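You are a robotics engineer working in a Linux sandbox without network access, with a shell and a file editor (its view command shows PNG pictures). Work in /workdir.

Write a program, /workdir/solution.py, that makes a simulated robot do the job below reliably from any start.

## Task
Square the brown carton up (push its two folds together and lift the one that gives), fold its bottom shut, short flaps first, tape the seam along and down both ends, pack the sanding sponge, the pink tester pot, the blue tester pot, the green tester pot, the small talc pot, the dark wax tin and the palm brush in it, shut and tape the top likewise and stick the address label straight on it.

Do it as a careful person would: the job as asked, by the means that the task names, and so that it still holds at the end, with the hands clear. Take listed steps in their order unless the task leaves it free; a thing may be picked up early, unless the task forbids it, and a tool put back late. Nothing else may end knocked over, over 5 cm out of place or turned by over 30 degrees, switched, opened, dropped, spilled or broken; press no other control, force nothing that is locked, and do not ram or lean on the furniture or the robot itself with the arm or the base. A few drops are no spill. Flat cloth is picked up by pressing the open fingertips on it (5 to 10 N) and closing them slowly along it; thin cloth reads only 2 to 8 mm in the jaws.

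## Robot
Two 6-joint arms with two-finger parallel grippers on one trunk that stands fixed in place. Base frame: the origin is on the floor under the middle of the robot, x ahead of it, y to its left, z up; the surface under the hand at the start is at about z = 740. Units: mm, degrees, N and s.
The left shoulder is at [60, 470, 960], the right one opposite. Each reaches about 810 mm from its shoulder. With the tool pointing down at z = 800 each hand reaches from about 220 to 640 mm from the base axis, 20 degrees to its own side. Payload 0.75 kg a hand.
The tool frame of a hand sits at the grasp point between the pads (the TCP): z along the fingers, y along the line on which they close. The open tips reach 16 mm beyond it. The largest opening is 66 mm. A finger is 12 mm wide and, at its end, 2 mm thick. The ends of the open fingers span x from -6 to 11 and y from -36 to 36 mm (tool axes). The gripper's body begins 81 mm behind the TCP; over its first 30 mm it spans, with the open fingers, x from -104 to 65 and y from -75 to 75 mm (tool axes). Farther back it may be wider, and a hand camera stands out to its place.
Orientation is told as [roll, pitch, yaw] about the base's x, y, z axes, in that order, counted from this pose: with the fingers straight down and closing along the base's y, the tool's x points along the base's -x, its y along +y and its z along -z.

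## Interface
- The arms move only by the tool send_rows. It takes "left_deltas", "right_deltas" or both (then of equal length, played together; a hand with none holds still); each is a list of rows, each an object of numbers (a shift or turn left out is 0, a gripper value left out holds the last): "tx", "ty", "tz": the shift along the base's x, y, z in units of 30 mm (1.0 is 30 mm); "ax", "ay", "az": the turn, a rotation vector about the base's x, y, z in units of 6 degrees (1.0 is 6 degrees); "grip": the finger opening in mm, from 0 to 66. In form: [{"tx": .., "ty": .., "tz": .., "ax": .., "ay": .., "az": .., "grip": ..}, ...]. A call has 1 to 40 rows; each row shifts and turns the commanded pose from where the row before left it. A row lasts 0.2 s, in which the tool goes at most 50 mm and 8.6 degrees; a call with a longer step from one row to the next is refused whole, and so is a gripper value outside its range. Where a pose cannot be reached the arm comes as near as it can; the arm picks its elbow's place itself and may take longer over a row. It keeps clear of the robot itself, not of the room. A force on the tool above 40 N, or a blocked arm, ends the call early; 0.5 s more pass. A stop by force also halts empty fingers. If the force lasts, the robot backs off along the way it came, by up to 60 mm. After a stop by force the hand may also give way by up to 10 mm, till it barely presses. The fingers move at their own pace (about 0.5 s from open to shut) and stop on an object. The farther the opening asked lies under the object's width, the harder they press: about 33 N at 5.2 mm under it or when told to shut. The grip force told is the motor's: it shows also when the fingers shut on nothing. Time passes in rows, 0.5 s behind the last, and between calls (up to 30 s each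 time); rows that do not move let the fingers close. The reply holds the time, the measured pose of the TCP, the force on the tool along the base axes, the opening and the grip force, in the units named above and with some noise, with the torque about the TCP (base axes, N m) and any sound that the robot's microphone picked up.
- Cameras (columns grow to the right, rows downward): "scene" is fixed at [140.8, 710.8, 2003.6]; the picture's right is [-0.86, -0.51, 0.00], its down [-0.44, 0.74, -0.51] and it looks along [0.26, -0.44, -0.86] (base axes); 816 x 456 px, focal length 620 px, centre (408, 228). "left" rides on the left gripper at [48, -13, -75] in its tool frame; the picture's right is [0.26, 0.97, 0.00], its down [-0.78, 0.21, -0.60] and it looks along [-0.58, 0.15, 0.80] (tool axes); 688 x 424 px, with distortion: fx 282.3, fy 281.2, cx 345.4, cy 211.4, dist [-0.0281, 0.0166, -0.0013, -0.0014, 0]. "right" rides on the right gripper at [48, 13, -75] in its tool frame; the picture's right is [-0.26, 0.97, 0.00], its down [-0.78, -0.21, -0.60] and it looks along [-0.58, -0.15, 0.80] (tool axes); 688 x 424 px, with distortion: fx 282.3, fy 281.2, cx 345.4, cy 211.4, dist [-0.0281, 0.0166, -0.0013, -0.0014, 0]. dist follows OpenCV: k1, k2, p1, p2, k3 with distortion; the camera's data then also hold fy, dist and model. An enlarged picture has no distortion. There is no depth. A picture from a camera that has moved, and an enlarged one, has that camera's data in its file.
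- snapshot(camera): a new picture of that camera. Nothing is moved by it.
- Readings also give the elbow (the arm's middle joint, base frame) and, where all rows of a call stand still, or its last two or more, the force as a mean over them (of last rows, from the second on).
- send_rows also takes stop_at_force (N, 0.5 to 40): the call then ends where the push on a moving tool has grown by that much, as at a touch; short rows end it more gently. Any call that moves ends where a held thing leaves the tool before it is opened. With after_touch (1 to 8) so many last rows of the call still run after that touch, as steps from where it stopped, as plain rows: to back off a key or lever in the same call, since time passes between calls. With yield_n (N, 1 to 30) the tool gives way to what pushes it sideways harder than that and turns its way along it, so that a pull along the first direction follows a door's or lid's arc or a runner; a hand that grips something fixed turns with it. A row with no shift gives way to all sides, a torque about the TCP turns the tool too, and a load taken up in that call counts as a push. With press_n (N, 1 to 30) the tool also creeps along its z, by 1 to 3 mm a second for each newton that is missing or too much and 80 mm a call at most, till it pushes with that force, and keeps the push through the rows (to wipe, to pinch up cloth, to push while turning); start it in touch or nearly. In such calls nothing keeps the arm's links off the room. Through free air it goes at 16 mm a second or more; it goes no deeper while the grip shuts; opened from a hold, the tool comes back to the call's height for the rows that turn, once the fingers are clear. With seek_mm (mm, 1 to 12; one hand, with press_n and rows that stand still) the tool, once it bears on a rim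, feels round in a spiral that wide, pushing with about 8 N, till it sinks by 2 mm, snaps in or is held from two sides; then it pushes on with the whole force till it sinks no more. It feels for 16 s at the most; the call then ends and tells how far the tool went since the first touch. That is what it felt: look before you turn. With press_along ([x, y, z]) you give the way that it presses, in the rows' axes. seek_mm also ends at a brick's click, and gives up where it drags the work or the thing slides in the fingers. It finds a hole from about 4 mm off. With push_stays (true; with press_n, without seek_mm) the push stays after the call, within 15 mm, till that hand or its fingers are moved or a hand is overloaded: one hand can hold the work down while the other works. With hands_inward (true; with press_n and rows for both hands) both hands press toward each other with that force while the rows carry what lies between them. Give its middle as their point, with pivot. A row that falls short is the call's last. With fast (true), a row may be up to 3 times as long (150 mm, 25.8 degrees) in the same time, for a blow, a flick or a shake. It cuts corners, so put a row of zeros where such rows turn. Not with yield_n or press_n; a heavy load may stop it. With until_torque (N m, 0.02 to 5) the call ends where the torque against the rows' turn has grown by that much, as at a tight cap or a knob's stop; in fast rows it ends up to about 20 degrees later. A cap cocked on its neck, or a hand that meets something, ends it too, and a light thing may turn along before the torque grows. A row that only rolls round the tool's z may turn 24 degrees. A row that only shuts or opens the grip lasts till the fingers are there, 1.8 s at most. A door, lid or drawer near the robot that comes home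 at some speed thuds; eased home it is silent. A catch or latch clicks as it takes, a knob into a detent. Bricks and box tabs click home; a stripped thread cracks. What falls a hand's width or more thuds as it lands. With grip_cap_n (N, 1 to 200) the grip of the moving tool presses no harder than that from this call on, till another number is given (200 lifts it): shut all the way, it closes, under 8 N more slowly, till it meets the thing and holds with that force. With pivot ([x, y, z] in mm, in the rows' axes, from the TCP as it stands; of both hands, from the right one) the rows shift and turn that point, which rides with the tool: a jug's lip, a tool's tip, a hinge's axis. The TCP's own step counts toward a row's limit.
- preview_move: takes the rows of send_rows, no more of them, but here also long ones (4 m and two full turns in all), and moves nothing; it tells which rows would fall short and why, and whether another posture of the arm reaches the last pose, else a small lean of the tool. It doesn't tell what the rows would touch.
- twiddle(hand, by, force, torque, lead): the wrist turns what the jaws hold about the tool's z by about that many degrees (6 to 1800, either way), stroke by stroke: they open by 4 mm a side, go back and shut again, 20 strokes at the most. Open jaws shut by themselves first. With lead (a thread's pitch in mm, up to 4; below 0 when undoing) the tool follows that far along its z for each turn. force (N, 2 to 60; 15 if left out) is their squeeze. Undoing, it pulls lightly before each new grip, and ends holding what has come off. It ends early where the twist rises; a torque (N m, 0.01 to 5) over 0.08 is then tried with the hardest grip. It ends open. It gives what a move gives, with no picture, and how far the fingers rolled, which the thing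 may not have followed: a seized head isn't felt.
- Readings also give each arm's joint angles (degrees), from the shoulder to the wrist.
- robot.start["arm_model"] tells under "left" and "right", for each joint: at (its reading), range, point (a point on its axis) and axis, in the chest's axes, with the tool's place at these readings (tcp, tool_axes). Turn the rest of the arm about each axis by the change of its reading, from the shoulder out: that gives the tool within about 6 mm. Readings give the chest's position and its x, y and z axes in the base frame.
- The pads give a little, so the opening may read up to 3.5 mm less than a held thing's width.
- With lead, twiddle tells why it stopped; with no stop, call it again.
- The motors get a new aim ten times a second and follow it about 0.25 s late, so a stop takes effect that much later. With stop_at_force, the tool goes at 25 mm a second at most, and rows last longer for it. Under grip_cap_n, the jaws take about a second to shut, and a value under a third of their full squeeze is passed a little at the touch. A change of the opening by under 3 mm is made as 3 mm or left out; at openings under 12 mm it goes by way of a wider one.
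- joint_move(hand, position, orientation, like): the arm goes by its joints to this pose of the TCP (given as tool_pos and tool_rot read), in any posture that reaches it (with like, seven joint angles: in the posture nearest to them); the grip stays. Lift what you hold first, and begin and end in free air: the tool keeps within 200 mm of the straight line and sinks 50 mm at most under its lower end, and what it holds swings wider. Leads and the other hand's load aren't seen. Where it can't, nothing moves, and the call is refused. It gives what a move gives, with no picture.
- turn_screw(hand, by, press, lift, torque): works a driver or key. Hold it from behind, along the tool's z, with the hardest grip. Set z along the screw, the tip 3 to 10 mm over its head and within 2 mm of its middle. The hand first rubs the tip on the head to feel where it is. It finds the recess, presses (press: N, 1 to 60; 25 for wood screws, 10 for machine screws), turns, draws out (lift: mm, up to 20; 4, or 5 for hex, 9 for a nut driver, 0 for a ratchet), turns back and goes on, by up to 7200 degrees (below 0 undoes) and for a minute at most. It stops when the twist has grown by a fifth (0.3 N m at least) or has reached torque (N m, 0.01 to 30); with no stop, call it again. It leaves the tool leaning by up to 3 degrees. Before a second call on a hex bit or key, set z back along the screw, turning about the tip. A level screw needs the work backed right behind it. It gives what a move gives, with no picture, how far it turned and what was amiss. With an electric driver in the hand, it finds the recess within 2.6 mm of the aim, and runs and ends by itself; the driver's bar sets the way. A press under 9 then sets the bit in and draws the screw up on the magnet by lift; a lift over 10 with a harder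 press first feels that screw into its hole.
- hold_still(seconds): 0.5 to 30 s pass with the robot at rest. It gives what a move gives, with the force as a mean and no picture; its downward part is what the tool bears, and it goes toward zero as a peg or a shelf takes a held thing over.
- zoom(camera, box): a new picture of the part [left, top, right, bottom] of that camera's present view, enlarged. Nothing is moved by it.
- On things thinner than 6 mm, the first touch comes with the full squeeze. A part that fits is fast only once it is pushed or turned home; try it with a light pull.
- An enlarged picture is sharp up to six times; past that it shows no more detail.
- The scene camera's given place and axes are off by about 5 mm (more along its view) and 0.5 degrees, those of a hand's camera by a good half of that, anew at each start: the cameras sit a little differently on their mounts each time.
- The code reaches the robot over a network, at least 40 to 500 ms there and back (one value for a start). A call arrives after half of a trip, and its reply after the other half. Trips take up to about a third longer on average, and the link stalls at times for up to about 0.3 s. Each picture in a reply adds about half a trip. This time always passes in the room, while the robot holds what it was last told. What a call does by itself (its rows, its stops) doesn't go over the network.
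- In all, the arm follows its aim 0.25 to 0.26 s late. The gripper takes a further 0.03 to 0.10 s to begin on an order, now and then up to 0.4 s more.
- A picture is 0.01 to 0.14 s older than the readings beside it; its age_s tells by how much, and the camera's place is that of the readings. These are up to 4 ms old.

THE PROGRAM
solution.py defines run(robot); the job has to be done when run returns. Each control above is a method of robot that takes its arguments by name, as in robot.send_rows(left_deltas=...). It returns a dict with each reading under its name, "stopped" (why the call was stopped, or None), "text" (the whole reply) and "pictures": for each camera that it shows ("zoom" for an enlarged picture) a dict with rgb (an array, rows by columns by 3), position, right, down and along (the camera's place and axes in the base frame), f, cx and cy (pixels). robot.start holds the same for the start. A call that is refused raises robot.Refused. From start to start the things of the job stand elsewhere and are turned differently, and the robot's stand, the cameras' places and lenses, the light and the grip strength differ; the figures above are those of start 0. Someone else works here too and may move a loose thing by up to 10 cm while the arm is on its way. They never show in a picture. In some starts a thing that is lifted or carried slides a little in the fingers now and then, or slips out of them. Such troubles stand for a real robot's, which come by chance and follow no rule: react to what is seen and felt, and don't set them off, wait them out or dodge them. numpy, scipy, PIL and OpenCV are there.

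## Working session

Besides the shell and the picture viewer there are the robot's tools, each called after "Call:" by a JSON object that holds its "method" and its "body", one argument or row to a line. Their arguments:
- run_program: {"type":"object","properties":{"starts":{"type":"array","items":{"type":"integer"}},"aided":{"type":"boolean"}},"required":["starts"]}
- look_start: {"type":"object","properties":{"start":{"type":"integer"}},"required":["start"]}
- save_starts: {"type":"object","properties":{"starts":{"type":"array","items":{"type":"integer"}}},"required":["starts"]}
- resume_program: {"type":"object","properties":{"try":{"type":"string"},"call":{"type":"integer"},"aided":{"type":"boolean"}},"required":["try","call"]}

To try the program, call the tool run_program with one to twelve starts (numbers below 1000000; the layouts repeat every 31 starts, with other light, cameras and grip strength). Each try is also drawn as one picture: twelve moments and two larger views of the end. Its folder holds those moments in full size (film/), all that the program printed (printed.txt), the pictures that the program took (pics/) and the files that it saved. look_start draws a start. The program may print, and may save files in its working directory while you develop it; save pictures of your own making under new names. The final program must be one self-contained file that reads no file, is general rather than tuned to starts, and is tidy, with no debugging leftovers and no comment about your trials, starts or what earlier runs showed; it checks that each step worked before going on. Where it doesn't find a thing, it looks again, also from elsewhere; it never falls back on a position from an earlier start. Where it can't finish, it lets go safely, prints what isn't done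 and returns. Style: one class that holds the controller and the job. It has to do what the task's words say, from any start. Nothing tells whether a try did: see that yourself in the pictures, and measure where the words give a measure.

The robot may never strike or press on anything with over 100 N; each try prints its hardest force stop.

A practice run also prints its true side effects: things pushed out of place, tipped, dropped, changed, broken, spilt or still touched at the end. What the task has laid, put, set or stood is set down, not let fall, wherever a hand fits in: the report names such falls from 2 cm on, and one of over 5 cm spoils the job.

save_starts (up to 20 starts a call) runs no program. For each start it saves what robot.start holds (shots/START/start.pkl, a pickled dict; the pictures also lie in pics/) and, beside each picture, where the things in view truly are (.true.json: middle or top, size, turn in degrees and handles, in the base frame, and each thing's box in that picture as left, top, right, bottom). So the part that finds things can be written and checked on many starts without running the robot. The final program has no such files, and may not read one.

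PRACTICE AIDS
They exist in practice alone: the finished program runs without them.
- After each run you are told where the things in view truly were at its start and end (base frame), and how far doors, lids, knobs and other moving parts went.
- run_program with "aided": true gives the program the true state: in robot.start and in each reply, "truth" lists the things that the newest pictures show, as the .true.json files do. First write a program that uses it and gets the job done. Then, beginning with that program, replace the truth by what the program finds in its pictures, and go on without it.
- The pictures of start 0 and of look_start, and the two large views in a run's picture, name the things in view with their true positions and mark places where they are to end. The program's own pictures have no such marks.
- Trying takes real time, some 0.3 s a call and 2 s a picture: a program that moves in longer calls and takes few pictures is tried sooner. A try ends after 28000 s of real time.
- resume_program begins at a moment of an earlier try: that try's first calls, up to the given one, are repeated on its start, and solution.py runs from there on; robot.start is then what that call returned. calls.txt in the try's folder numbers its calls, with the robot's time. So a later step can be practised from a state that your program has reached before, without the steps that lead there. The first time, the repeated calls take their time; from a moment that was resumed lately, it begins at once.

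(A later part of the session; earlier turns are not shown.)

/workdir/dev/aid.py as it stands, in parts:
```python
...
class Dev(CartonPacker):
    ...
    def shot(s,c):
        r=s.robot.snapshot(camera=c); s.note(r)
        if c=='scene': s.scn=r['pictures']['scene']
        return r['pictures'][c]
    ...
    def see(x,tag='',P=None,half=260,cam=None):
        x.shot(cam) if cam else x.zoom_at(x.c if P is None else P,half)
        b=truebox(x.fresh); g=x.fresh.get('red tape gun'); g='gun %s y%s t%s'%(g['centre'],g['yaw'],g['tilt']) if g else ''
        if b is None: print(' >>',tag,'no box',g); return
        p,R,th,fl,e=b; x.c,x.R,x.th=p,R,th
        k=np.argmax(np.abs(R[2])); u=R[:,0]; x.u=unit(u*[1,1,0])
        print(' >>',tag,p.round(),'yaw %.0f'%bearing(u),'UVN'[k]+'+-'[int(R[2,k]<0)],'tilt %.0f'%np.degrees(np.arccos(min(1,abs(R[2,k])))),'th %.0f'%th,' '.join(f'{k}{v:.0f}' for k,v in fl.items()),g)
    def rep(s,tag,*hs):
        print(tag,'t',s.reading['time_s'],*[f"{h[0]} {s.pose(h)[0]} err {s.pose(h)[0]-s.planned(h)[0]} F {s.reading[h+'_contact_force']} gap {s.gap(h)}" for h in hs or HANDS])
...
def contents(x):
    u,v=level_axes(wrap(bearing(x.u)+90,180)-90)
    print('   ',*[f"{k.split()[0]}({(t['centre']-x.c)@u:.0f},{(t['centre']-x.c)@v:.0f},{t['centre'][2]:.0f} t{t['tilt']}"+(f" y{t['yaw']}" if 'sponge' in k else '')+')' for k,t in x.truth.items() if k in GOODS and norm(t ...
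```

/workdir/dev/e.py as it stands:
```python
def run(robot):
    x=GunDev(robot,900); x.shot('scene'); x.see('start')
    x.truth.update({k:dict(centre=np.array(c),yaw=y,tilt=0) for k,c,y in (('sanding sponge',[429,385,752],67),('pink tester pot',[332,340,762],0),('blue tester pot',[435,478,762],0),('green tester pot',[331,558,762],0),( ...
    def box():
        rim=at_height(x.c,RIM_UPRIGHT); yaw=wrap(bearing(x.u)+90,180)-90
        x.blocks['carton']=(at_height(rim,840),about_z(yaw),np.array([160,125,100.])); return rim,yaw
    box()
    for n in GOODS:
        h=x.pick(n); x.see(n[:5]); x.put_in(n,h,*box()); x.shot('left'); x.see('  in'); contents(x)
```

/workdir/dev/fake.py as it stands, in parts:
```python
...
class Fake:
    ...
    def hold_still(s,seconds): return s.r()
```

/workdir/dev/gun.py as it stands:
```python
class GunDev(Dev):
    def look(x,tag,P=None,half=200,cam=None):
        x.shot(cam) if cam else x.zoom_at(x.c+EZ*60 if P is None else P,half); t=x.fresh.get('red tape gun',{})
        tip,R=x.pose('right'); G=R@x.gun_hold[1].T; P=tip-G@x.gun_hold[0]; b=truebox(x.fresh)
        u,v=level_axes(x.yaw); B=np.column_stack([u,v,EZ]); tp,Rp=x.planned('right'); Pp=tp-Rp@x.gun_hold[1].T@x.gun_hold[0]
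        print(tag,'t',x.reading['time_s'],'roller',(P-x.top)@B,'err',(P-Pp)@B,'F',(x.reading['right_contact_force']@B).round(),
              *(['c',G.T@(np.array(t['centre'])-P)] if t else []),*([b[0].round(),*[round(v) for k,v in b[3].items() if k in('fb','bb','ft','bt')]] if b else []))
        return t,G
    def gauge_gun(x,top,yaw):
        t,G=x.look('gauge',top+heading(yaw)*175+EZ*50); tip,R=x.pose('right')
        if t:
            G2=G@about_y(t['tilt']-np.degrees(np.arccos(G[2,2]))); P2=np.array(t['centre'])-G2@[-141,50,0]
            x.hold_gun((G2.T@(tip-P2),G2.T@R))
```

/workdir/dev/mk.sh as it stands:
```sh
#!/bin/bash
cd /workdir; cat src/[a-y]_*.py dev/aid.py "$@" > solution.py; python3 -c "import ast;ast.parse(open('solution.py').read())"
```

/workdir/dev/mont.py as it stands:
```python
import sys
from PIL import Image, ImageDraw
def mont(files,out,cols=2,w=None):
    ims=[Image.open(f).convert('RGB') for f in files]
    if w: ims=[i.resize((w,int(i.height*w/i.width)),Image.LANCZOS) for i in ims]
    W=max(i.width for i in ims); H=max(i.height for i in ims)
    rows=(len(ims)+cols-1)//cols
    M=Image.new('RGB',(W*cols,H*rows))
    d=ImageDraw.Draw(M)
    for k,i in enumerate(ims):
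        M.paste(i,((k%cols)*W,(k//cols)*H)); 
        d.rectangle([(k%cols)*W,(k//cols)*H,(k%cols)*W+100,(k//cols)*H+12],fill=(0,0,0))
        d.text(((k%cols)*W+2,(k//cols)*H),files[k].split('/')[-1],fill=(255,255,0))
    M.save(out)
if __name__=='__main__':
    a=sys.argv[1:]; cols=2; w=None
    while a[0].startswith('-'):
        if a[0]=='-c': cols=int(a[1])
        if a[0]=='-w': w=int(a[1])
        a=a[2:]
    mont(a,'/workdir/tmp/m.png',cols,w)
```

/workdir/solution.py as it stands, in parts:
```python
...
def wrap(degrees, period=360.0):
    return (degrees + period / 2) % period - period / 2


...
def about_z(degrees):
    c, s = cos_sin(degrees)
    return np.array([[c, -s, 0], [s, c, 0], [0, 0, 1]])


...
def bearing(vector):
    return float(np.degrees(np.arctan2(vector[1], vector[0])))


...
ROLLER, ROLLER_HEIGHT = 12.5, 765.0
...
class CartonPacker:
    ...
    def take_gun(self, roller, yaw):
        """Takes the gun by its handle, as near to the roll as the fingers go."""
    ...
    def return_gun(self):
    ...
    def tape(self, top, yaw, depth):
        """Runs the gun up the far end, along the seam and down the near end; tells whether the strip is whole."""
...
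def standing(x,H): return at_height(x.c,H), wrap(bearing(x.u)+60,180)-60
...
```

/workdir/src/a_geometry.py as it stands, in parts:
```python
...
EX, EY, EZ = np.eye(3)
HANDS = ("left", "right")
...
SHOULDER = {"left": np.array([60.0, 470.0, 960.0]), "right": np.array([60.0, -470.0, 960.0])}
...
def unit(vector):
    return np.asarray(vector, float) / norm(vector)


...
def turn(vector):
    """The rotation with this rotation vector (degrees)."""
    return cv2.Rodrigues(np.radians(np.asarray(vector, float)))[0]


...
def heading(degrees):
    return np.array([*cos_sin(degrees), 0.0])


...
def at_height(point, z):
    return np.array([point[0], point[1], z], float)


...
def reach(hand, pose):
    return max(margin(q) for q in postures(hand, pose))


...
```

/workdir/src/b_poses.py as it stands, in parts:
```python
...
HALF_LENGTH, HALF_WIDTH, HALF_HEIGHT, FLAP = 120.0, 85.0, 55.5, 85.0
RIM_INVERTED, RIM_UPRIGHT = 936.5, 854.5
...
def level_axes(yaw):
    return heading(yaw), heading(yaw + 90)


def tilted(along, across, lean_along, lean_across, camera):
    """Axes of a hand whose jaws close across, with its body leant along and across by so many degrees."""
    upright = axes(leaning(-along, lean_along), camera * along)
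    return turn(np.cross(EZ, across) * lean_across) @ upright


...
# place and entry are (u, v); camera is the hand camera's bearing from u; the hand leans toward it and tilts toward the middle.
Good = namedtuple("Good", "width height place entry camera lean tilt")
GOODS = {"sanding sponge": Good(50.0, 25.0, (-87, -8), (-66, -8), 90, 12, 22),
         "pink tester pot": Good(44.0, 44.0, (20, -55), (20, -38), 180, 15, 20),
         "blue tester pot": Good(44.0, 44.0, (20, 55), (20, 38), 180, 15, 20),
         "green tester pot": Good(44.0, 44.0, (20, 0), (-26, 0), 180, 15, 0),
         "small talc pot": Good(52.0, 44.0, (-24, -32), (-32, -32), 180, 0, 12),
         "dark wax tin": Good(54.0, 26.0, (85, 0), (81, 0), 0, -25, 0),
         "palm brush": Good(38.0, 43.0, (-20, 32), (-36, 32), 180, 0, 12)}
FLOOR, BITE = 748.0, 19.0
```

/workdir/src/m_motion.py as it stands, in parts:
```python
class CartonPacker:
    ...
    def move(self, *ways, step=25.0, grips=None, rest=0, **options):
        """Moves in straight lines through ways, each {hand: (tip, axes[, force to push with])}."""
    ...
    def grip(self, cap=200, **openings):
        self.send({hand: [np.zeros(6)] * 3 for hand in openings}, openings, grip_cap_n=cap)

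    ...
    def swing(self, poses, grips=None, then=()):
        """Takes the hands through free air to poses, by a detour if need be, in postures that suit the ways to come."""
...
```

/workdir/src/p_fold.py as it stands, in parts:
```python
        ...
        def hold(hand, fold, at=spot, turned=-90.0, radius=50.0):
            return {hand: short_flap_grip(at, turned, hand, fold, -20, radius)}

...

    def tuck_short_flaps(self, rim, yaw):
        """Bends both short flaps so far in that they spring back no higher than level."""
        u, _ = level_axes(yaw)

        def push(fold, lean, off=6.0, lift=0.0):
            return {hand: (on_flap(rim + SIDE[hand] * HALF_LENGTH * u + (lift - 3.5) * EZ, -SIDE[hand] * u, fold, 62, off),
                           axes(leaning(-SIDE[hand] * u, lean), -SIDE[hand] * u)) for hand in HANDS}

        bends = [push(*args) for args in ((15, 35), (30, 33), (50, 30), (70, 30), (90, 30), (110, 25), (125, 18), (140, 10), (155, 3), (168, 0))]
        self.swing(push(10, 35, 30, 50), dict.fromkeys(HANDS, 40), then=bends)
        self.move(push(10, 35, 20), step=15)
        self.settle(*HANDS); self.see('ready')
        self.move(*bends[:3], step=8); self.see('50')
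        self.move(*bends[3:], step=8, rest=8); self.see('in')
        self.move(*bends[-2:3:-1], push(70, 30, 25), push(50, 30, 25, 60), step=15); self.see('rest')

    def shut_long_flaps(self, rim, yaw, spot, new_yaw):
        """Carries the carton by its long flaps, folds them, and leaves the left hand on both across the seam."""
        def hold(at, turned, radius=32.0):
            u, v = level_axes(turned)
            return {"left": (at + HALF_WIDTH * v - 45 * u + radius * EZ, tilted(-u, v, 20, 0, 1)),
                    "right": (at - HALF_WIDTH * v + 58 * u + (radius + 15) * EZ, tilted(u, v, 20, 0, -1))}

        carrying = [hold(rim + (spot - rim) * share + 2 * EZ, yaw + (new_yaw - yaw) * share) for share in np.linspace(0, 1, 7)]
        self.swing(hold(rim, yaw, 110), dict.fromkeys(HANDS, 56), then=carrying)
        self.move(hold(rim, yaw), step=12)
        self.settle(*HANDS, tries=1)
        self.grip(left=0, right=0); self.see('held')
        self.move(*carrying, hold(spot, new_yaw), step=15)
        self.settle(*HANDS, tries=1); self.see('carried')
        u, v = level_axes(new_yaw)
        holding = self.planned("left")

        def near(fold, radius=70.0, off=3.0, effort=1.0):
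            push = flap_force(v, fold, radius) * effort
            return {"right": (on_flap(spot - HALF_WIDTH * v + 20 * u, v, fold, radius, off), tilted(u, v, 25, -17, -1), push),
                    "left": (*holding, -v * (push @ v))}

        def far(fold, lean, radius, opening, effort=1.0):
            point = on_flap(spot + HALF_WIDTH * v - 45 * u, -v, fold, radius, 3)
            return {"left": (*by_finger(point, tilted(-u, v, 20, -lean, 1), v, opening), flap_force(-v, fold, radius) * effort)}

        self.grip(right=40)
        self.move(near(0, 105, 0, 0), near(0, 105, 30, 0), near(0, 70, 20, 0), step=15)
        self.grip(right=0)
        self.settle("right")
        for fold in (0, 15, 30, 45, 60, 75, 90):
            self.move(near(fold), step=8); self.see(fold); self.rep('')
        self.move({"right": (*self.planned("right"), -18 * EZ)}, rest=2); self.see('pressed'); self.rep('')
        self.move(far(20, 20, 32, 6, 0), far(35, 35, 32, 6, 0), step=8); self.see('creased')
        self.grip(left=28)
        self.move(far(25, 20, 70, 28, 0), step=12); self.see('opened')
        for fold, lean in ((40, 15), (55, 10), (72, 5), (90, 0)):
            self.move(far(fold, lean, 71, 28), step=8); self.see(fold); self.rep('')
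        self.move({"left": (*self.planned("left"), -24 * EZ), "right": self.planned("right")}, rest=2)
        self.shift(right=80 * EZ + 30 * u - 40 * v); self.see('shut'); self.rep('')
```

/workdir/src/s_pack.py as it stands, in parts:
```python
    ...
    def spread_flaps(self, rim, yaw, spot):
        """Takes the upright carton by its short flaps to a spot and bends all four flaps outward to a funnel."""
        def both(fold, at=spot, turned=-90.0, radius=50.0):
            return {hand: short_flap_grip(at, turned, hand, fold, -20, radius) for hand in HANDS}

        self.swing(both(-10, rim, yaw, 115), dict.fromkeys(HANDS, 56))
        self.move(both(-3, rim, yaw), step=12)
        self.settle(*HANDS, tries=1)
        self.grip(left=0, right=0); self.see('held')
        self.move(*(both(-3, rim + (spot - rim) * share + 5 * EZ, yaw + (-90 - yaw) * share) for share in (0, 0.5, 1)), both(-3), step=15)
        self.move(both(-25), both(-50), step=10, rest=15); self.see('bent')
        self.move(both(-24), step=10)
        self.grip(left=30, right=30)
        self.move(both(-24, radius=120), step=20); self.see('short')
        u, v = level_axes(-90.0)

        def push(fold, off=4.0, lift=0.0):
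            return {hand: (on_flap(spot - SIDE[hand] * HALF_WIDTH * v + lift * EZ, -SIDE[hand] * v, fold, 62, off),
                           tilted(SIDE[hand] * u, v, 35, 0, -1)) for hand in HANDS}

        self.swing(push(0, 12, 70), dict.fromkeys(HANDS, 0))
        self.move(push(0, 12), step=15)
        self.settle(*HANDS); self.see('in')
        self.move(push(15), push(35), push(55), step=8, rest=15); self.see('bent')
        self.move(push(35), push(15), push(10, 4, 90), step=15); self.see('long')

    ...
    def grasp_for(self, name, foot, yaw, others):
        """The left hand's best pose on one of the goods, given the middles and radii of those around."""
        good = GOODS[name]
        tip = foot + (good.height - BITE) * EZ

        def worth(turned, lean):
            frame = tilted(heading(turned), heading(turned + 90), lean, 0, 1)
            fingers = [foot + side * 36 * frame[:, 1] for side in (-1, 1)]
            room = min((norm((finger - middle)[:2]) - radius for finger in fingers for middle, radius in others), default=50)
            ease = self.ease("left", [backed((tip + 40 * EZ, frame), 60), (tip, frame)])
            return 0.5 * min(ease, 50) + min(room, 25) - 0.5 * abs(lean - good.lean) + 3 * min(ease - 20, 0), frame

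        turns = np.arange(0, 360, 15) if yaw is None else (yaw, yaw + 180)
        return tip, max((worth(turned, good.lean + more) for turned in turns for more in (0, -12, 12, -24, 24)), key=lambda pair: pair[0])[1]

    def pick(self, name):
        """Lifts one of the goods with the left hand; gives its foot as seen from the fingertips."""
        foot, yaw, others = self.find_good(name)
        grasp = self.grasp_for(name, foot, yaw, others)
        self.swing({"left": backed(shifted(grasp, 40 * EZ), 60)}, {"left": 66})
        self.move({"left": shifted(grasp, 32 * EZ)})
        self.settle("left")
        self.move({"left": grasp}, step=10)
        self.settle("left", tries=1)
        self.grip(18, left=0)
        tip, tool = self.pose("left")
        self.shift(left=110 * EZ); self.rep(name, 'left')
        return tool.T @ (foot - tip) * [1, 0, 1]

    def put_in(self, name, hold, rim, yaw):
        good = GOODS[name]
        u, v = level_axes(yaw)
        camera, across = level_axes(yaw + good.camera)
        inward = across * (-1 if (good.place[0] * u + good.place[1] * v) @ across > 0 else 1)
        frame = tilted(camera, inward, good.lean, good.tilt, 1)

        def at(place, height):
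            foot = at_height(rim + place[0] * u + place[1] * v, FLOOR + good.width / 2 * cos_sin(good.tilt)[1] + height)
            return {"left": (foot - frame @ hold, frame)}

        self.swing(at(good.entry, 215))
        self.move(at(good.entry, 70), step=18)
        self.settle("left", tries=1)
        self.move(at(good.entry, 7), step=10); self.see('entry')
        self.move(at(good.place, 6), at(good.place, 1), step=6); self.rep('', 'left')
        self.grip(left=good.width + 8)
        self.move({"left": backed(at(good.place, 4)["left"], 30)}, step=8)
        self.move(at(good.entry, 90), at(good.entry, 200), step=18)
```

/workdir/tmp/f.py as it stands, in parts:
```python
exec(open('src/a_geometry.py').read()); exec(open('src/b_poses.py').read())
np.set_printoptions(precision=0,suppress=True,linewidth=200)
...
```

View /workdir/tmp/m.png

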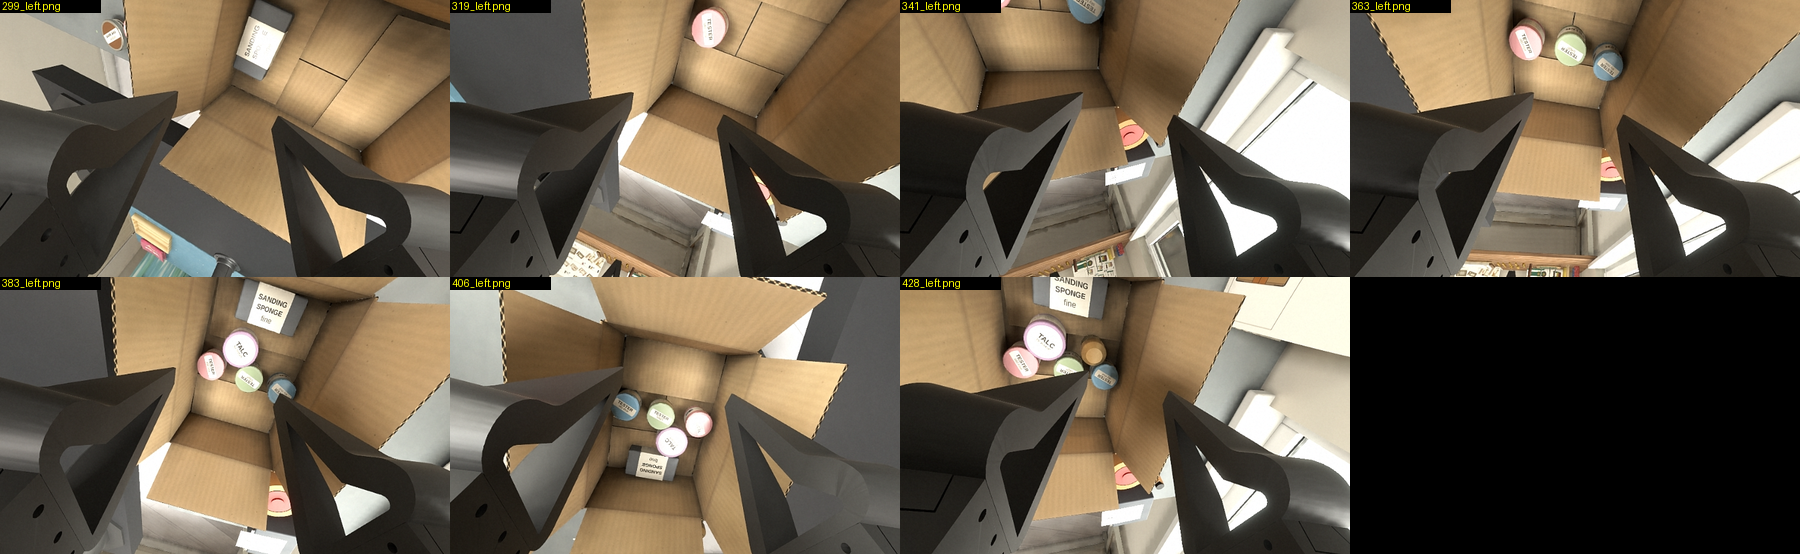

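```bash
cd /workdir && python3 - <<'E'
s=open('src/b_poses.py').read()
s=s[:s.index('Good = namedtuple')]+'''Good = namedtuple("Good", "width height place entry camera lean tilt")
GOODS = {"sanding sponge": Good(50.0, 25.0, (87, -34), (66, -32), 90, 12, 22),
         "pink tester pot": Good(44.0, 44.0, (20, -55), (20, -38), 180, 15, 20),
         "blue tester pot": Good(44.0, 44.0, (20, 55), (20, 38), 180, 15, 20),
         "green tester pot": Good(44.0, 44.0, (20, 0), (-26, 0), 180, 12, 0),
         "small talc pot": Good(52.0, 44.0, (-21, -30), (-30, -30), 180, 6, 12),
         "dark wax tin": Good(54.0, 26.0, (86, 50), (80, 44), 0, -25, 24),
         "palm brush": Good(38.0, 43.0, (-19, 31), (-32, 31), 180, 6, 12)}
FLOOR, BITE, SPONGE_OFFSET = 747.0, 19.0, 24.0
'''
open('src/b_poses.py','w').write(s)
s=open('src/s_pack.py').read()
s=s.replace('''        tip = foot + (good.height - BITE) * EZ

        def worth(turned, lean):
''','''
        def worth(turned, lean):
            tip = foot + (good.height - BITE) * EZ + heading(turned) * (0 if yaw is None else SPONGE_OFFSET)
''').replace("fingers = [foot + side","fingers = [tip + side").replace("3 * min(ease - 20, 0), frame","3 * min(ease - 20, 0), (tip, frame)").replace("return tip, max(","return max(").replace("for more in (0, -12, 12, -24, 24)","for more in (0, -10, 10, -20, 20)")
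s=s.replace('''        self.swing(at(good.entry, 215))
        self.move(at(good.entry, 70), step=18)
''','''        entry = at(good.entry, 110)["left"]
        homeward = unit(at_height(SHOULDER["left"] - rim, 0))
        above = {"left": (at_height(entry[0], 990), turn(np.cross(EZ, homeward) * 15) @ frame)}
        self.swing(above)
        self.move(at(good.entry, 110), at(good.entry, 60), step=18)
''').replace("self.move(at(good.entry, 90), at(good.entry, 200), step=18)","self.move(at(good.entry, 110), above, step=18)")
open('src/s_pack.py','w').write(s)
s=open('src/p_fold.py').read()
s=s.replace('''    def tuck_short_flaps(self, rim, yaw):''','''    def tuck_short_flaps(self, rim, yaw, splay):''')
s=s.replace('''((15, 35), (30, 33), (50, 30), (70, 30), (90, 30), (110, 25), (125, 18), (140, 10), (155, 3), (168, 0))]
        self.swing(push(10, 35, 30, 50), dict.fromkeys(HANDS, 40), then=bends)
        self.move(push(10, 35, 20), step=15)''','''((15, 35), (30, 33), (50, 30), (70, 30), (90, 30), (110, 25), (125, 18), (140, 10), (150, 5), (158, 0))]
        self.swing(push(-splay, 35, 30, 50), dict.fromkeys(HANDS, 40), then=bends)
        self.move(push(-splay, 35, 22), step=15)''').replace("step=8, rest=8); self.see('in')","step=8)\n        self.reading = self.robot.hold_still(seconds=25); self.see('in')")
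s=s.replace("def shut_long_flaps(self, rim, yaw, spot, new_yaw):","def shut_long_flaps(self, rim, yaw, spot, new_yaw, splay):")
s=s.replace('''        def hold(at, turned, radius=32.0):
            u, v = level_axes(turned)
            return {"left": (at + HALF_WIDTH * v - 45 * u + radius * EZ, tilted(-u, v, 20, 0, 1)),
                    "right": (at - HALF_WIDTH * v + 58 * u + (radius + 15) * EZ, tilted(u, v, 20, 0, -1))}
''','''        def hold(at, turned, radius=32.0, out=0.0):
            u, v = level_axes(turned)
            return {"left": (at + (HALF_WIDTH + out) * v - 45 * u + radius * EZ, tilted(-u, v, 20, 0, 1)),
                    "right": (at - (HALF_WIDTH + out) * v + 58 * u + (radius + 15) * EZ, tilted(u, v, 20, 0, -1))}
''').replace('''hold(rim, yaw, 110), dict.fromkeys(HANDS, 56), then=carrying)
        self.move(hold(rim, yaw), step=12)''','''hold(rim, yaw, 110, 1.4 * splay), dict.fromkeys(HANDS, 56), then=carrying)
        self.move(hold(rim, yaw, 60, 1.2 * splay), hold(rim, yaw, 32, 0.6 * splay), step=12)''').replace('''self.grip(left=0, right=0); self.see('held')
        self.move(*carrying,''','''self.grip(left=0, right=0); self.see('held')
        self.move(hold(rim, yaw), *carrying,''').replace("self.move(near(0, 105, 0, 0), near(0, 105, 30, 0), near(0, 70, 20, 0), step=15)","self.move(near(0, 105, 0, 0), near(0, 105, 30 + splay, 0), near(0, 70, 20 + splay, 0), step=15)")
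s=s.replace("""        for fold in (0, 15, 30, 45, 60, 75, 90):
            self.move(near(fold), step=8); self.see(fold); self.rep('')""","""        self.move(*(near(fold) for fold in (0, 15, 30, 45, 60, 75, 90)), step=8)""").replace("""        for fold, lean in ((40, 15), (55, 10), (72, 5), (90, 0)):
            self.move(far(fold, lean, 71, 28), step=8); self.see(fold); self.rep('')""","""        self.move(*(far(fold, lean, 71, 28) for fold, lean in ((40, 15), (55, 10), (72, 5), (90, 0))), step=8)""")
open('src/p_fold.py','w').write(s)
s=open('dev/e.py').read()
s=s[:s.index("    box()\n")]+"""    box(); E=np.array([6,6,0]); f=x.find_good
    x.find_good=lambda n:(f(n)[0]-E*0.7,*f(n)[1:])
    for n in GOODS:
        h=x.pick(n); r,y=box(); x.put_in(n,h,r-E,y); x.see('  in')
    x.shot('left'); contents(x)
    x.rep=lambda *a:0
    x.tuck_short_flaps(*box(),22)
    x.shut_long_flaps(*box(),np.array([420,-30,RIM_UPRIGHT]),-38,20)
"""
open('dev/e.py','w').write(s)
s=open('src/s_pack.py').read().replace("; self.see('entry')","").replace("step=6); self.rep('', 'left')","step=6)"); open('src/s_pack.py','w').write(s)
E
dev/mk.sh dev/gun.py dev/e.py
```

```text
(no output)
```

Call:
{"method": "resume_program", "body": {
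  "try": "068_start9",
  "call": 227,
  "aided": true
}}

```text
start 9: the program ran to its end; ended at 751 s after 168 calls; force stops 4, the hardest at 52 N; side effects: kit carton back top is still touched; kit carton front top is still touched; picture: runs/071_start9/film.png
truly, at the start (base frame, mm): brown carton middle [427.0, 141.0, 742.0], turned -87.0 degrees; sanding sponge middle [427.0, 377.0, 752.0], turned 69.0 degrees; brown carton inside top [377.0, 139.0, 828.0], turned -87.0 degrees; pink tester pot middle [332.0, 340.0, 762.0], turned -96.0 degrees; blue tester pot middle [435.0, 478.0, 762.0], turned 137.0 degrees; green tester pot middle [331.0, 558.0, 762.0], turned 155.0 degrees; small talc pot middle [517.0, 519.0, 762.0], turned -69.0 degrees; dark wax tin middle [302.0, 414.0, 753.0], turned -56.0 degrees; palm brush middle [270.0, 278.0, 761.0], turned 70.0 degrees; address label middle [518.0, -369.0, 815.0], turned -87.0 degrees; brown carton back bottom flap middle [337.0, -34.0, 752.0], turned to 0.0 degrees (shut 90.0, open 0.0); brown carton front bottom flap middle [328.0, 136.0, 742.0], turned to 0.0 degrees (shut 90.0, open 0.0); brown carton left bottom flap middle [330.0, 171.0, 749.0], turned to 0.0 degrees (shut 90.0, open 0.0); brown carton back wall middle [436.0, -28.0, 752.0], turned to 178.0 degrees (shut 90.0, open 0.0); brown carton left wall middle [425.0, 176.0, 749.0], turned to 2.0 degrees (shut 90.0, open 0.0); brown carton back top flap middle [534.0, -23.0, 752.0], turned to 0.0 degrees (shut 90.0, open 0.0)
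truly, at the end (base frame, mm): brown carton middle [464.0, 40.0, 797.0], turned 3.0 degrees; sanding sponge middle [531.0, -80.0, 765.0], turned -92.0 degrees; brown carton inside top [468.0, -49.0, 752.0], turned 3.0 degrees; pink tester pot middle [479.0, -111.0, 772.0], turned 46.0 degrees; blue tester pot middle [479.0, 12.0, 767.0], turned -130.0 degrees; green tester pot middle [479.0, -36.0, 769.0], turned -112.0 degrees; small talc pot middle [437.0, -84.0, 774.0], turned -61.0 degrees; dark wax tin middle [558.0, 11.0, 762.0], turned -176.0 degrees; palm brush middle [439.0, -23.0, 770.0], turned -162.0 degrees; address label middle [518.0, -369.0, 815.0], turned -87.0 degrees; brown carton back top flap middle [466.0, -130.0, 904.0], turned to -1.6 degrees (shut 90.0, open 0.0); brown carton front top flap middle [464.0, 45.0, 896.0], turned to -0.3 degrees (shut 90.0, open 0.0); brown carton back wall middle [466.0, -134.0, 805.0], turned to 87.9 degrees (shut 90.0, open 0.0); brown carton left top flap middle [363.0, -48.0, 891.0], turned to 26.7 degrees (shut 90.0, open 0.0); brown carton left wall middle [343.0, -52.0, 801.0], turned to 92.1 degrees (shut 90.0, open 0.0); brown carton back bottom flap middle [464.0, -93.0, 747.0], turned to 90.0 degrees (shut 90.0, open 0.0)
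truly, parts that move: brown carton back bottom flap turns from 90 (shut) to 0 (open) degrees: 0 at the start, 0 to 90.1 on the way, 90 at the end; brown carton front bottom flap turns from 90 (shut) to 0 (open) degrees: 0 at the start, 0 to 90.1 on the way, 90 at the end; brown carton left bottom flap turns from 90 (shut) to 0 (open) degrees: 0 at the start, 0 to 89.8 on the way, 89.8 at the end; brown carton back wall turns from 90 (shut) to 0 (open) degrees: 178 at the start, 87.8 to 178 on the way, 87.9 at the end; brown carton left wall turns from 90 (shut) to 0 (open) degrees: 2 at the start, 2 to 92.2 on the way, 92.1 at the end; brown carton back top flap turns from 90 (shut) to 0 (open) degrees: 0 at the start, -16 to 1.6 on the way, -1.6 at the end; brown carton front top flap turns from 90 (shut) to 0 (open) degrees: -21.2 at the start, -21.2 to 3.7 on the way, -0.3 at the end; brown carton left top flap turns from 90 (shut) to 0 (open) degrees: -21.7 at the start, -21.7 to 27.6 on the way, 26.7 at the end
 -5.3] gap 37.0
 >>   in [371.  28. 798.] yaw -93 V+ tilt 0 th 88 ft-21 bt-16 lt-18 rt-24 
pink tester pot t 464.2 l [328.4 335.7 876.3] err [ 0.6 -0.1  1.3] F [0.5, -0.9, -6.1] gap 42.2
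 >>   in [371.  28. 798.] yaw -93 V+ tilt 0 th 88 ft-21 bt-16 lt-18 rt-24 
blue tester pot t 494.7 l [430.9 474.4 875.6] err [0.1 0.6 0.6] F [1.6, 0.1, -6.2] gap 42.2
 >>   in [371.  28. 798.] yaw -93 V+ tilt 0 th 88 ft-21 bt-16 lt-18 rt-24 
green tester pot t 528.3 l [327.1 554.9 876.9] err [0.3 1.1 1.9] F [1.4, 0.5, -6.9] gap 40.6
 >>   in [372.  25. 798.] yaw -93 V+ tilt 0 th 88 ft-21 bt-16 lt-18 rt-24 
small talc pot t 561.0 l [512.5 516.  874.1] err [-0.3  1.2 -0.9] F [1.6, 0.3, -6.3] gap 49.6
 >>   in [372.  25. 798.] yaw -93 V+ tilt 0 th 88 ft-21 bt-16 lt-18 rt-24 
dark wax tin t 592.5 l [299.4 408.6 858.4] err [ 1.6 -1.2  1.4] F [1.4, 1.2, -6.9] gap 52.6
 >>   in [374.  22. 798.] yaw -94 V+ tilt 0 th 88 ft-21 bt-16 lt-18 rt-24 
palm brush t 634.9 l [265.7 273.3 874.9] err [-0.1 -0.5  0.9] F [0.6, -1.0, -5.6] gap 36.4
 >>   in [373.  18. 798.] yaw -94 V+ tilt 0 th 88 ft-21 bt-16 lt-18 rt-23 
    sanding(67,-38,760 t0 y176.0) pink(17,-63,765 t0) blue(13,63,765 t0) green(15,13,765 t0) small(-24,-36,768 t6) dark(89,55,760 t0) palm(-32,35,768 t11)
 >> ready [384.  44. 798.] yaw -97 V+ tilt 0 th 88 bt-16 lb90 lt-7 rt-48 
 >> 50 [391.  77. 797.] yaw -98 V+ tilt 0 th 88 ft-21 bt-16 lt26 rt-6 
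 >> in [394.  93. 798.] yaw -97 V+ tilt 0 th 88 fb90 bb90 lb90 rt7 
 >> rest [394.  93. 798.] yaw -97 V+ tilt 0 th 88 ft-21 bt-16 lt27 rt-7 
 >> held [397.  93. 797.] yaw -100 V+ tilt 0 th 88 ft-3 bt-2 lt27 rt-7 
 >> carried [425. -31. 801.] yaw -41 V+ tilt 2 th 88 ft2 bt2 lt27 rt-7 
  !! stopped 736.0 stopped in row 18 (right hand): the force on the tool passed its limit at 40 N (the readings are from after th
 >> pressed [468.   3. 797.] yaw -31 V+ tilt 0 th 88 ft2 bt-4 lt26 rt-7 
  !! stopped 741.2 stopped in row 12 (left hand): the force on the tool passed its limit at 40 N (the readings are from after the
 >> creased [485.  13. 820.] yaw -23 V+ tilt 14 th 92 fb90 ft4 bt-3 lt28 rt-7 
 >> opened [465. -24. 798.] yaw -3 V+ tilt 0 th 92 ft4 bb90 bt1 lt27 rt-7 
  !! stopped 747.3 stopped in row 9 (left hand): the force on the tool passed its limit at 52 N (the readings are from after the 
  !! stopped 750.9 stopped in row 3 (right hand): the force on the tool passed its limit at 40 N (the readings are from after the
 >> shut [465. -47. 802.] yaw 3 V+ tilt 3 th 92 ft-0 bb90 bt-2 lt27
```

```bash
cd /workdir && ls runs/071_start9/pics | tail -14 | tr '\n' ' '; python3 dev/mont.py -c 3 -w 560 $(ls runs/071_start9/pics/*.png | tail -12 | head -6)
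```

```text
425_zoom.json 425_zoom.png 433_zoom.json 433_zoom.png 436_zoom.json 436_zoom.png 443_zoom.json 443_zoom.png 445_zoom.json 445_zoom.png 448_zoom.json 448_zoom.png 453_zoom.json 453_zoom.png 
```

View /workdir/tmp/m.png

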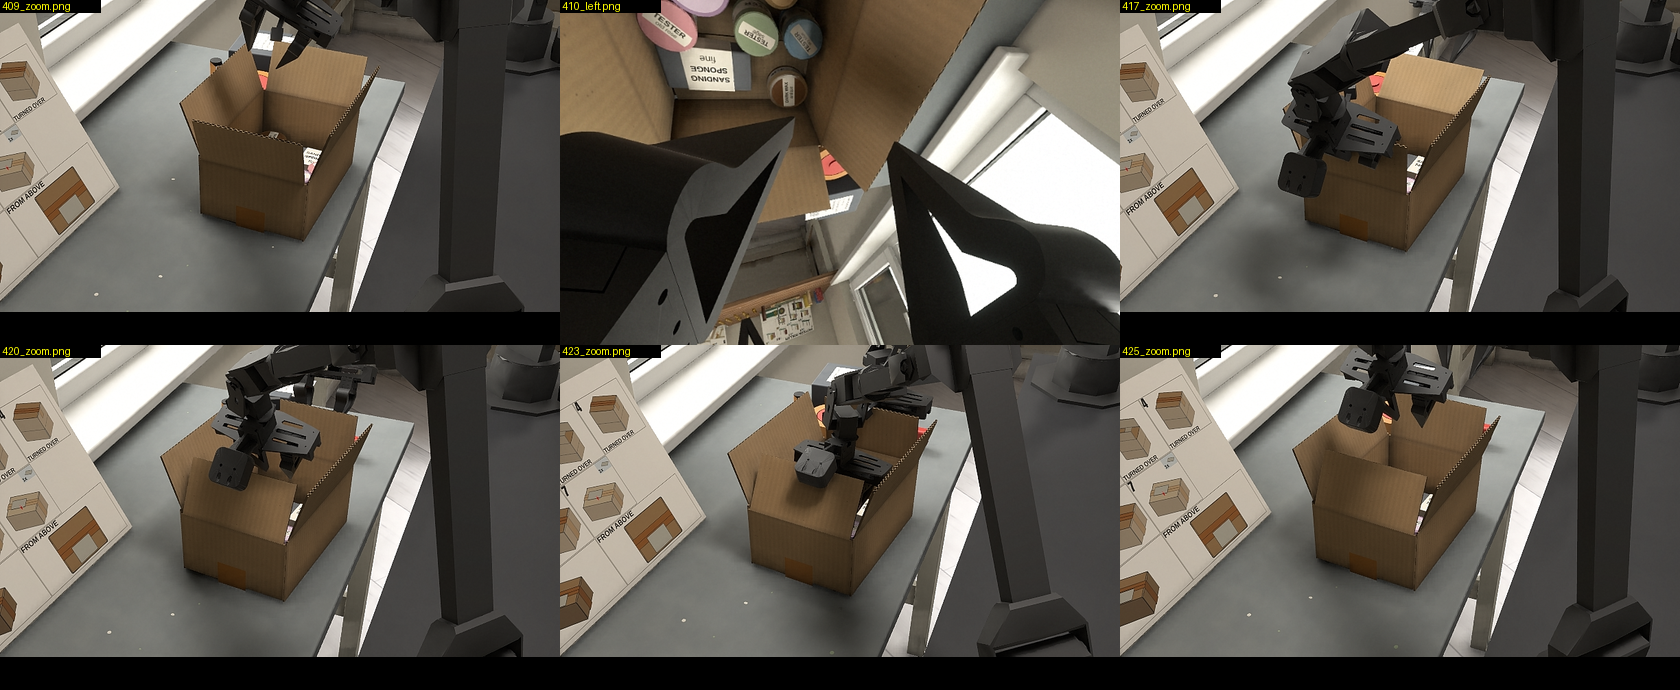

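```bash
cd /workdir && python3 - <<'E'
s=open('src/p_fold.py').read()
s=s.replace('''push(-splay, 35, 30, 50), dict.fromkeys(HANDS, 40), then=bends)
        self.move(push(-splay, 35, 22), step=15)''','''push(-splay, 35, 50, 75), dict.fromkeys(HANDS, 40), then=bends)
        self.move(push(-splay, 35, 50, 20), push(-splay, 35, 24), step=15)''')
open('src/p_fold.py','w').write(s)
s=open('src/s_pack.py').read()
s=s.replace('''        return tool.T @ (foot - tip) * [1, 0, 1]
''','''        hold = tool.T @ (foot - tip) * [1, 0, 1]
        self.carried["left"] = [np.array([[*(hold + tool.T @ EZ * GOODS[name].height / 2), 36.0 if yaw is None else 54.0]])]
        return hold
''').replace('''        self.grip(left=good.width + 8)
''','''        self.grip(left=good.width + 8)
        self.carried["left"] = []
''').replace("at_height(entry[0], 990)","at_height(entry[0], 1000)")
open('src/s_pack.py','w').write(s)
E
cat > dev/e.py <<'E'
def run(robot):
    x=GunDev(robot,900); x.shot('scene'); x.see('start')
    def box():
        rim=at_height(x.c,RIM_UPRIGHT); yaw=wrap(bearing(x.u)+90,180)-90
        x.blocks['carton']=(at_height(rim,840),about_z(yaw),np.array([160,125,100.])); return rim,yaw
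    x.rep=lambda *a:0
    x.tuck_short_flaps(*box(),22)
    x.shut_long_flaps(*box(),np.array([420,-30,RIM_UPRIGHT]),-38,20)
    x.top,x.yaw=standing(x,858.); x.blocks['carton']=(at_height(x.top,800),about_z(x.yaw),np.array([125,90,60.]))
    x.take_gun(np.array([477+141,-233-50,ROLLER_HEIGHT]),0)
    print('whole',x.tape(x.top,x.yaw,60),x.sounds); x.see('taped')
    x.return_gun(); x.see('end')
E
dev/mk.sh dev/gun.py dev/e.py; grep -n take_gun runs/052_start9/solution.py | tail -1; grep -B3 -A3 "take_gun(" runs/052_start9/solution.py | tail -8
```

```text
754:    x.take_gun(np.array([463,-226,765.])-about_z(2)@[-141,50,0],2)
        along = heading(yaw)
--
    see,rep=x.see,x.rep; x.see=x.rep=lambda *a,**k:None
    x.shut_long_flaps(*standing(x,H),np.array([410,-40,H]),-33); x.see=see; x.see('shut')
    x.top,x.yaw=standing(x,940.); block(x,(125,90,100)); x.blocks['carton'][0][2]=840
    x.take_gun(np.array([463,-226,765.])-about_z(2)@[-141,50,0],2)
    x.tape(x.top,x.yaw); x.return_gun(); x.see('end')
    u,v=level_axes(x.yaw); x.swing({'right':(x.top+u*190-v*110-EZ*0,axes(unit(v-u*.2-EZ*.9),-v))},{'right':66}); x.shot('right')
```

Call:
{"method": "resume_program", "body": {
  "try": "071_start9",
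  "call": 410,
  "aided": true
}}

```text
refused: call: 1 to 395 in that try
```

```bash
cd /workdir && grep -n snapshot runs/071_start9/calls.txt | tail -2
```

```text
228:228 413.0 s snapshot
355:355 653.9 s snapshot
```

Call:
{"method": "resume_program", "body": {
  "try": "071_start9",
  "call": 355,
  "aided": true
}}

```text
start 9: the program ran to its end; ended at 907 s after 112 calls; force stops 6, the hardest at 43 N; side effects: none; picture: runs/072_start9/film.png
truly, at the start (base frame, mm): brown carton middle [427.0, 141.0, 742.0], turned -87.0 degrees; sanding sponge middle [427.0, 377.0, 752.0], turned 69.0 degrees; brown carton inside top [377.0, 139.0, 828.0], turned -87.0 degrees; pink tester pot middle [332.0, 340.0, 762.0], turned -96.0 degrees; blue tester pot middle [435.0, 478.0, 762.0], turned 137.0 degrees; green tester pot middle [331.0, 558.0, 762.0], turned 155.0 degrees; small talc pot middle [517.0, 519.0, 762.0], turned -69.0 degrees; dark wax tin middle [302.0, 414.0, 753.0], turned -56.0 degrees; palm brush middle [270.0, 278.0, 761.0], turned 70.0 degrees; address label middle [518.0, -369.0, 815.0], turned -87.0 degrees; brown carton back bottom flap middle [337.0, -34.0, 752.0], turned to 0.0 degrees (shut 90.0, open 0.0); brown carton front bottom flap middle [328.0, 136.0, 742.0], turned to 0.0 degrees (shut 90.0, open 0.0); brown carton left bottom flap middle [330.0, 171.0, 749.0], turned to 0.0 degrees (shut 90.0, open 0.0); brown carton back wall middle [436.0, -28.0, 752.0], turned to 178.0 degrees (shut 90.0, open 0.0); brown carton left wall middle [425.0, 176.0, 749.0], turned to 2.0 degrees (shut 90.0, open 0.0); brown carton back top flap middle [534.0, -23.0, 752.0], turned to 0.0 degrees (shut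 90.0, open 0.0)
truly, at the end (base frame, mm): brown carton middle [505.0, 102.0, 797.0], turned -79.0 degrees; sanding sponge middle [391.0, 48.0, 759.0], turned -175.0 degrees; pink tester pot middle [357.0, 92.0, 765.0], turned -51.0 degrees; blue tester pot middle [478.0, 113.0, 765.0], turned 162.0 degrees; green tester pot middle [432.0, 105.0, 765.0], turned 171.0 degrees; small talc pot middle [378.0, 176.0, 769.0], turned -140.0 degrees; dark wax tin middle [482.0, 64.0, 760.0], turned 124.0 degrees; palm brush middle [439.0, 193.0, 769.0], turned 100.0 degrees; address label middle [518.0, -369.0, 815.0], turned -87.0 degrees; brown carton front top flap middle [493.0, 99.0, 894.0], turned to 16.6 degrees (shut 90.0, open 0.0); red tape gun middle [489.0, -239.0, 769.0], turned -2.0 degrees; brown carton right top flap middle [435.0, 11.0, 847.0], turned to 92.2 degrees (shut 90.0, open 0.0); brown carton left top flap middle [403.0, 165.0, 857.0], turned to 79.8 degrees (shut 90.0, open 0.0); label feeder middle [544.0, -368.0, 777.0], turned -87.0 degrees; brown carton back top flap middle [332.0, 73.0, 896.0], turned to -2.2 degrees (shut 90.0, open 0.0); brown carton right wall middle [442.0, -32.0, 797.0], turned to 91.7 degrees (shut 90.0, open 0.0)
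truly, parts that move: brown carton back bottom flap turns from 90 (shut) to 0 (open) degrees: 0 at the start, 0 to 90 on the way, 90 at the end; brown carton front bottom flap turns from 90 (shut) to 0 (open) degrees: 0 at the start, 0 to 90.1 on the way, 90 at the end; brown carton left bottom flap turns from 90 (shut) to 0 (open) degrees: 0 at the start, 0 to 89.8 on the way, 89.7 at the end; brown carton back wall turns from 90 (shut) to 0 (open) degrees: 178 at the start, 87.9 to 178 on the way, 88.3 at the end; brown carton left wall turns from 90 (shut) to 0 (open) degrees: 2 at the start, 2 to 91.2 on the way, 90.7 at the end; brown carton back top flap turns from 90 (shut) to 0 (open) degrees: 0 at the start, -16 to 21.7 on the way, -2.2 at the end; brown carton front top flap turns from 90 (shut) to 0 (open) degrees: -21.2 at the start, -21.2 to 47.1 on the way, 16.6 at the end; brown carton left top flap turns from 90 (shut) to 0 (open) degrees: -21.7 at the start, -23.7 to 131.7 on the way, 79.8 at the end
e is now the mea
  !! stopped 815.6 stopped in row 14 (right hand): the arm was blocked (hand on the other arm); the commanded pose is now the mea
  !! stopped 819.0 stopped in row 14 (right hand): the arm was blocked (hand on the other arm); the commanded pose is now the mea
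  !! stopped 822.3 stopped in row 14 (right hand): the arm was blocked (hand on the other arm); the commanded pose is now the mea
  !! stopped 825.7 stopped in row 14 (right hand): the arm was blocked (hand on the other arm); the commanded pose is now the mea
  !! stopped 829.1 stopped in row 14 (right hand): the arm was blocked (hand on the other arm); the commanded pose is now the mea
  !! stopped 832.4 stopped in row 14 (right hand): the arm was blocked (hand on the other arm); the commanded pose is now the mea
  !! stopped 835.8 stopped in row 14 (right hand): the arm was blocked (hand on the other arm); the commanded pose is now the mea
  !! stopped 839.2 stopped in row 14 (right hand): the arm was blocked (hand on the other arm); the commanded pose is now the mea
  !! stopped 842.6 stopped in row 14 (right hand): the arm was blocked (hand on the other arm); the commanded pose is now the mea
  !! stopped 846.1 stopped in row 15 (right hand): the arm was blocked (hand on the other arm); the commanded pose is now the mea
  !! stopped 849.4 stopped in row 13 (right hand): the arm was blocked; the commanded pose is now the measured one
  !! stopped 852.6 stopped in row 13 (right hand): the arm was blocked; the commanded pose is now the measured one
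  !! stopped 855.8 stopped in row 13 (right hand): the arm was blocked; the commanded pose is now the measured one
corner [ 13. -28.] [ 13. -28.]
past [ 31. -31.]
past [ 30. -32.]
past [ 28. -32.]
below [ 42. -31.]
  !! stopped 868.0 stopped in row 10 (right hand): the force on the tool passed its limit at 40 N (the readings are from after th
  !! stopped 871.5 stopped in row 15 (right hand): the force on the tool passed its limit at 40 N (the readings are from after th
down t 871.5 roller [ 51.5  12.3 -24.9] err [0. 0. 0.] F [ 0. -1.  2.] c [-138.    57.9    7.1] [438.  67. 797.] 30 4
off t 881.9 roller [-68.5 -21.1  13.9] err [-23.7 -21.1 -36.1] F [ -5. -21. -32.] c [-139.8   52.6   14.1] [419.  87. 797.] 15 -2
whole False []
 >> taped [419.  88. 797.] yaw -79 V+ tilt 0 th 92 ft17 bt-2 lt80 rt92 gun [530.0, -234.0, 1044.0] y-92.0 t75
 >> end [419.  87. 797.] yaw -80 V+ tilt 0 th 90 ft17 bt-2 lt80 rt92 gun [489.0, -239.0, 769.0] y-2.0 t0
```

```bash
cd /workdir && head -14 runs/072_start9/printed.txt | cut -c1-170; python3 dev/mont.py -c 4 -w 450 $(ls runs/072_start9/pics/*.png | tail -12)
```

```text
 >> start [363.  -7. 798.] yaw -93 V+ tilt 0 th 88 ft-21 bt-16 lt-23 rt-23 
 >> ready [363.  -7. 798.] yaw -93 V+ tilt 0 th 88 lb90 lt-23 rb90 rt-23 
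 >> 50 [363.  -7. 797.] yaw -93 V+ tilt 0 th 88 ft-21 bt-16 lt50 rt46 
 >> in [362.  -5. 797.] yaw -93 V+ tilt 0 th 88 lb90 lt132 rb90 rt151 
 >> rest [362.  -4. 797.] yaw -93 V+ tilt 0 th 88 ft-21 bt-16 lt80 rt92 
 >> held [363.  -9. 797.] yaw -95 V+ tilt 0 th 88 ft-2 bt-3 lt80 rt92 
 >> carried [426. -34. 802.] yaw -40 V+ tilt 2 th 88 ft2 bt-0 lt80 rt92 
  !! stopped 734.8 stopped in row 23 (right hand): the force on the tool passed its limit at 41 N (the readings are from after th
 >> pressed [466.   6. 797.] yaw -34 V+ tilt 0 th 88 ft2 bt21 lt80 rt92 
 >> creased [469.   5. 799.] yaw -33 V+ tilt 1 th 91 ft30 bt12 lt83 rt92 
 >> opened [468.   6. 798.] yaw -32 V+ tilt 1 th 91 ft32 bt13 lt84 rt92 
  !! stopped 748.5 stopped in row 6 (left hand): the force on the tool passed its limit at 43 N (the readings are from after the 
  !! stopped 749.9 stopped in row 4 (right hand): the force on the tool passed its limit at 40 N (the readings are from after the
 >> shut [460. -31. 799.] yaw -30 V+ tilt 1 th 91 ft22 bt13 lt82 rt92 
```

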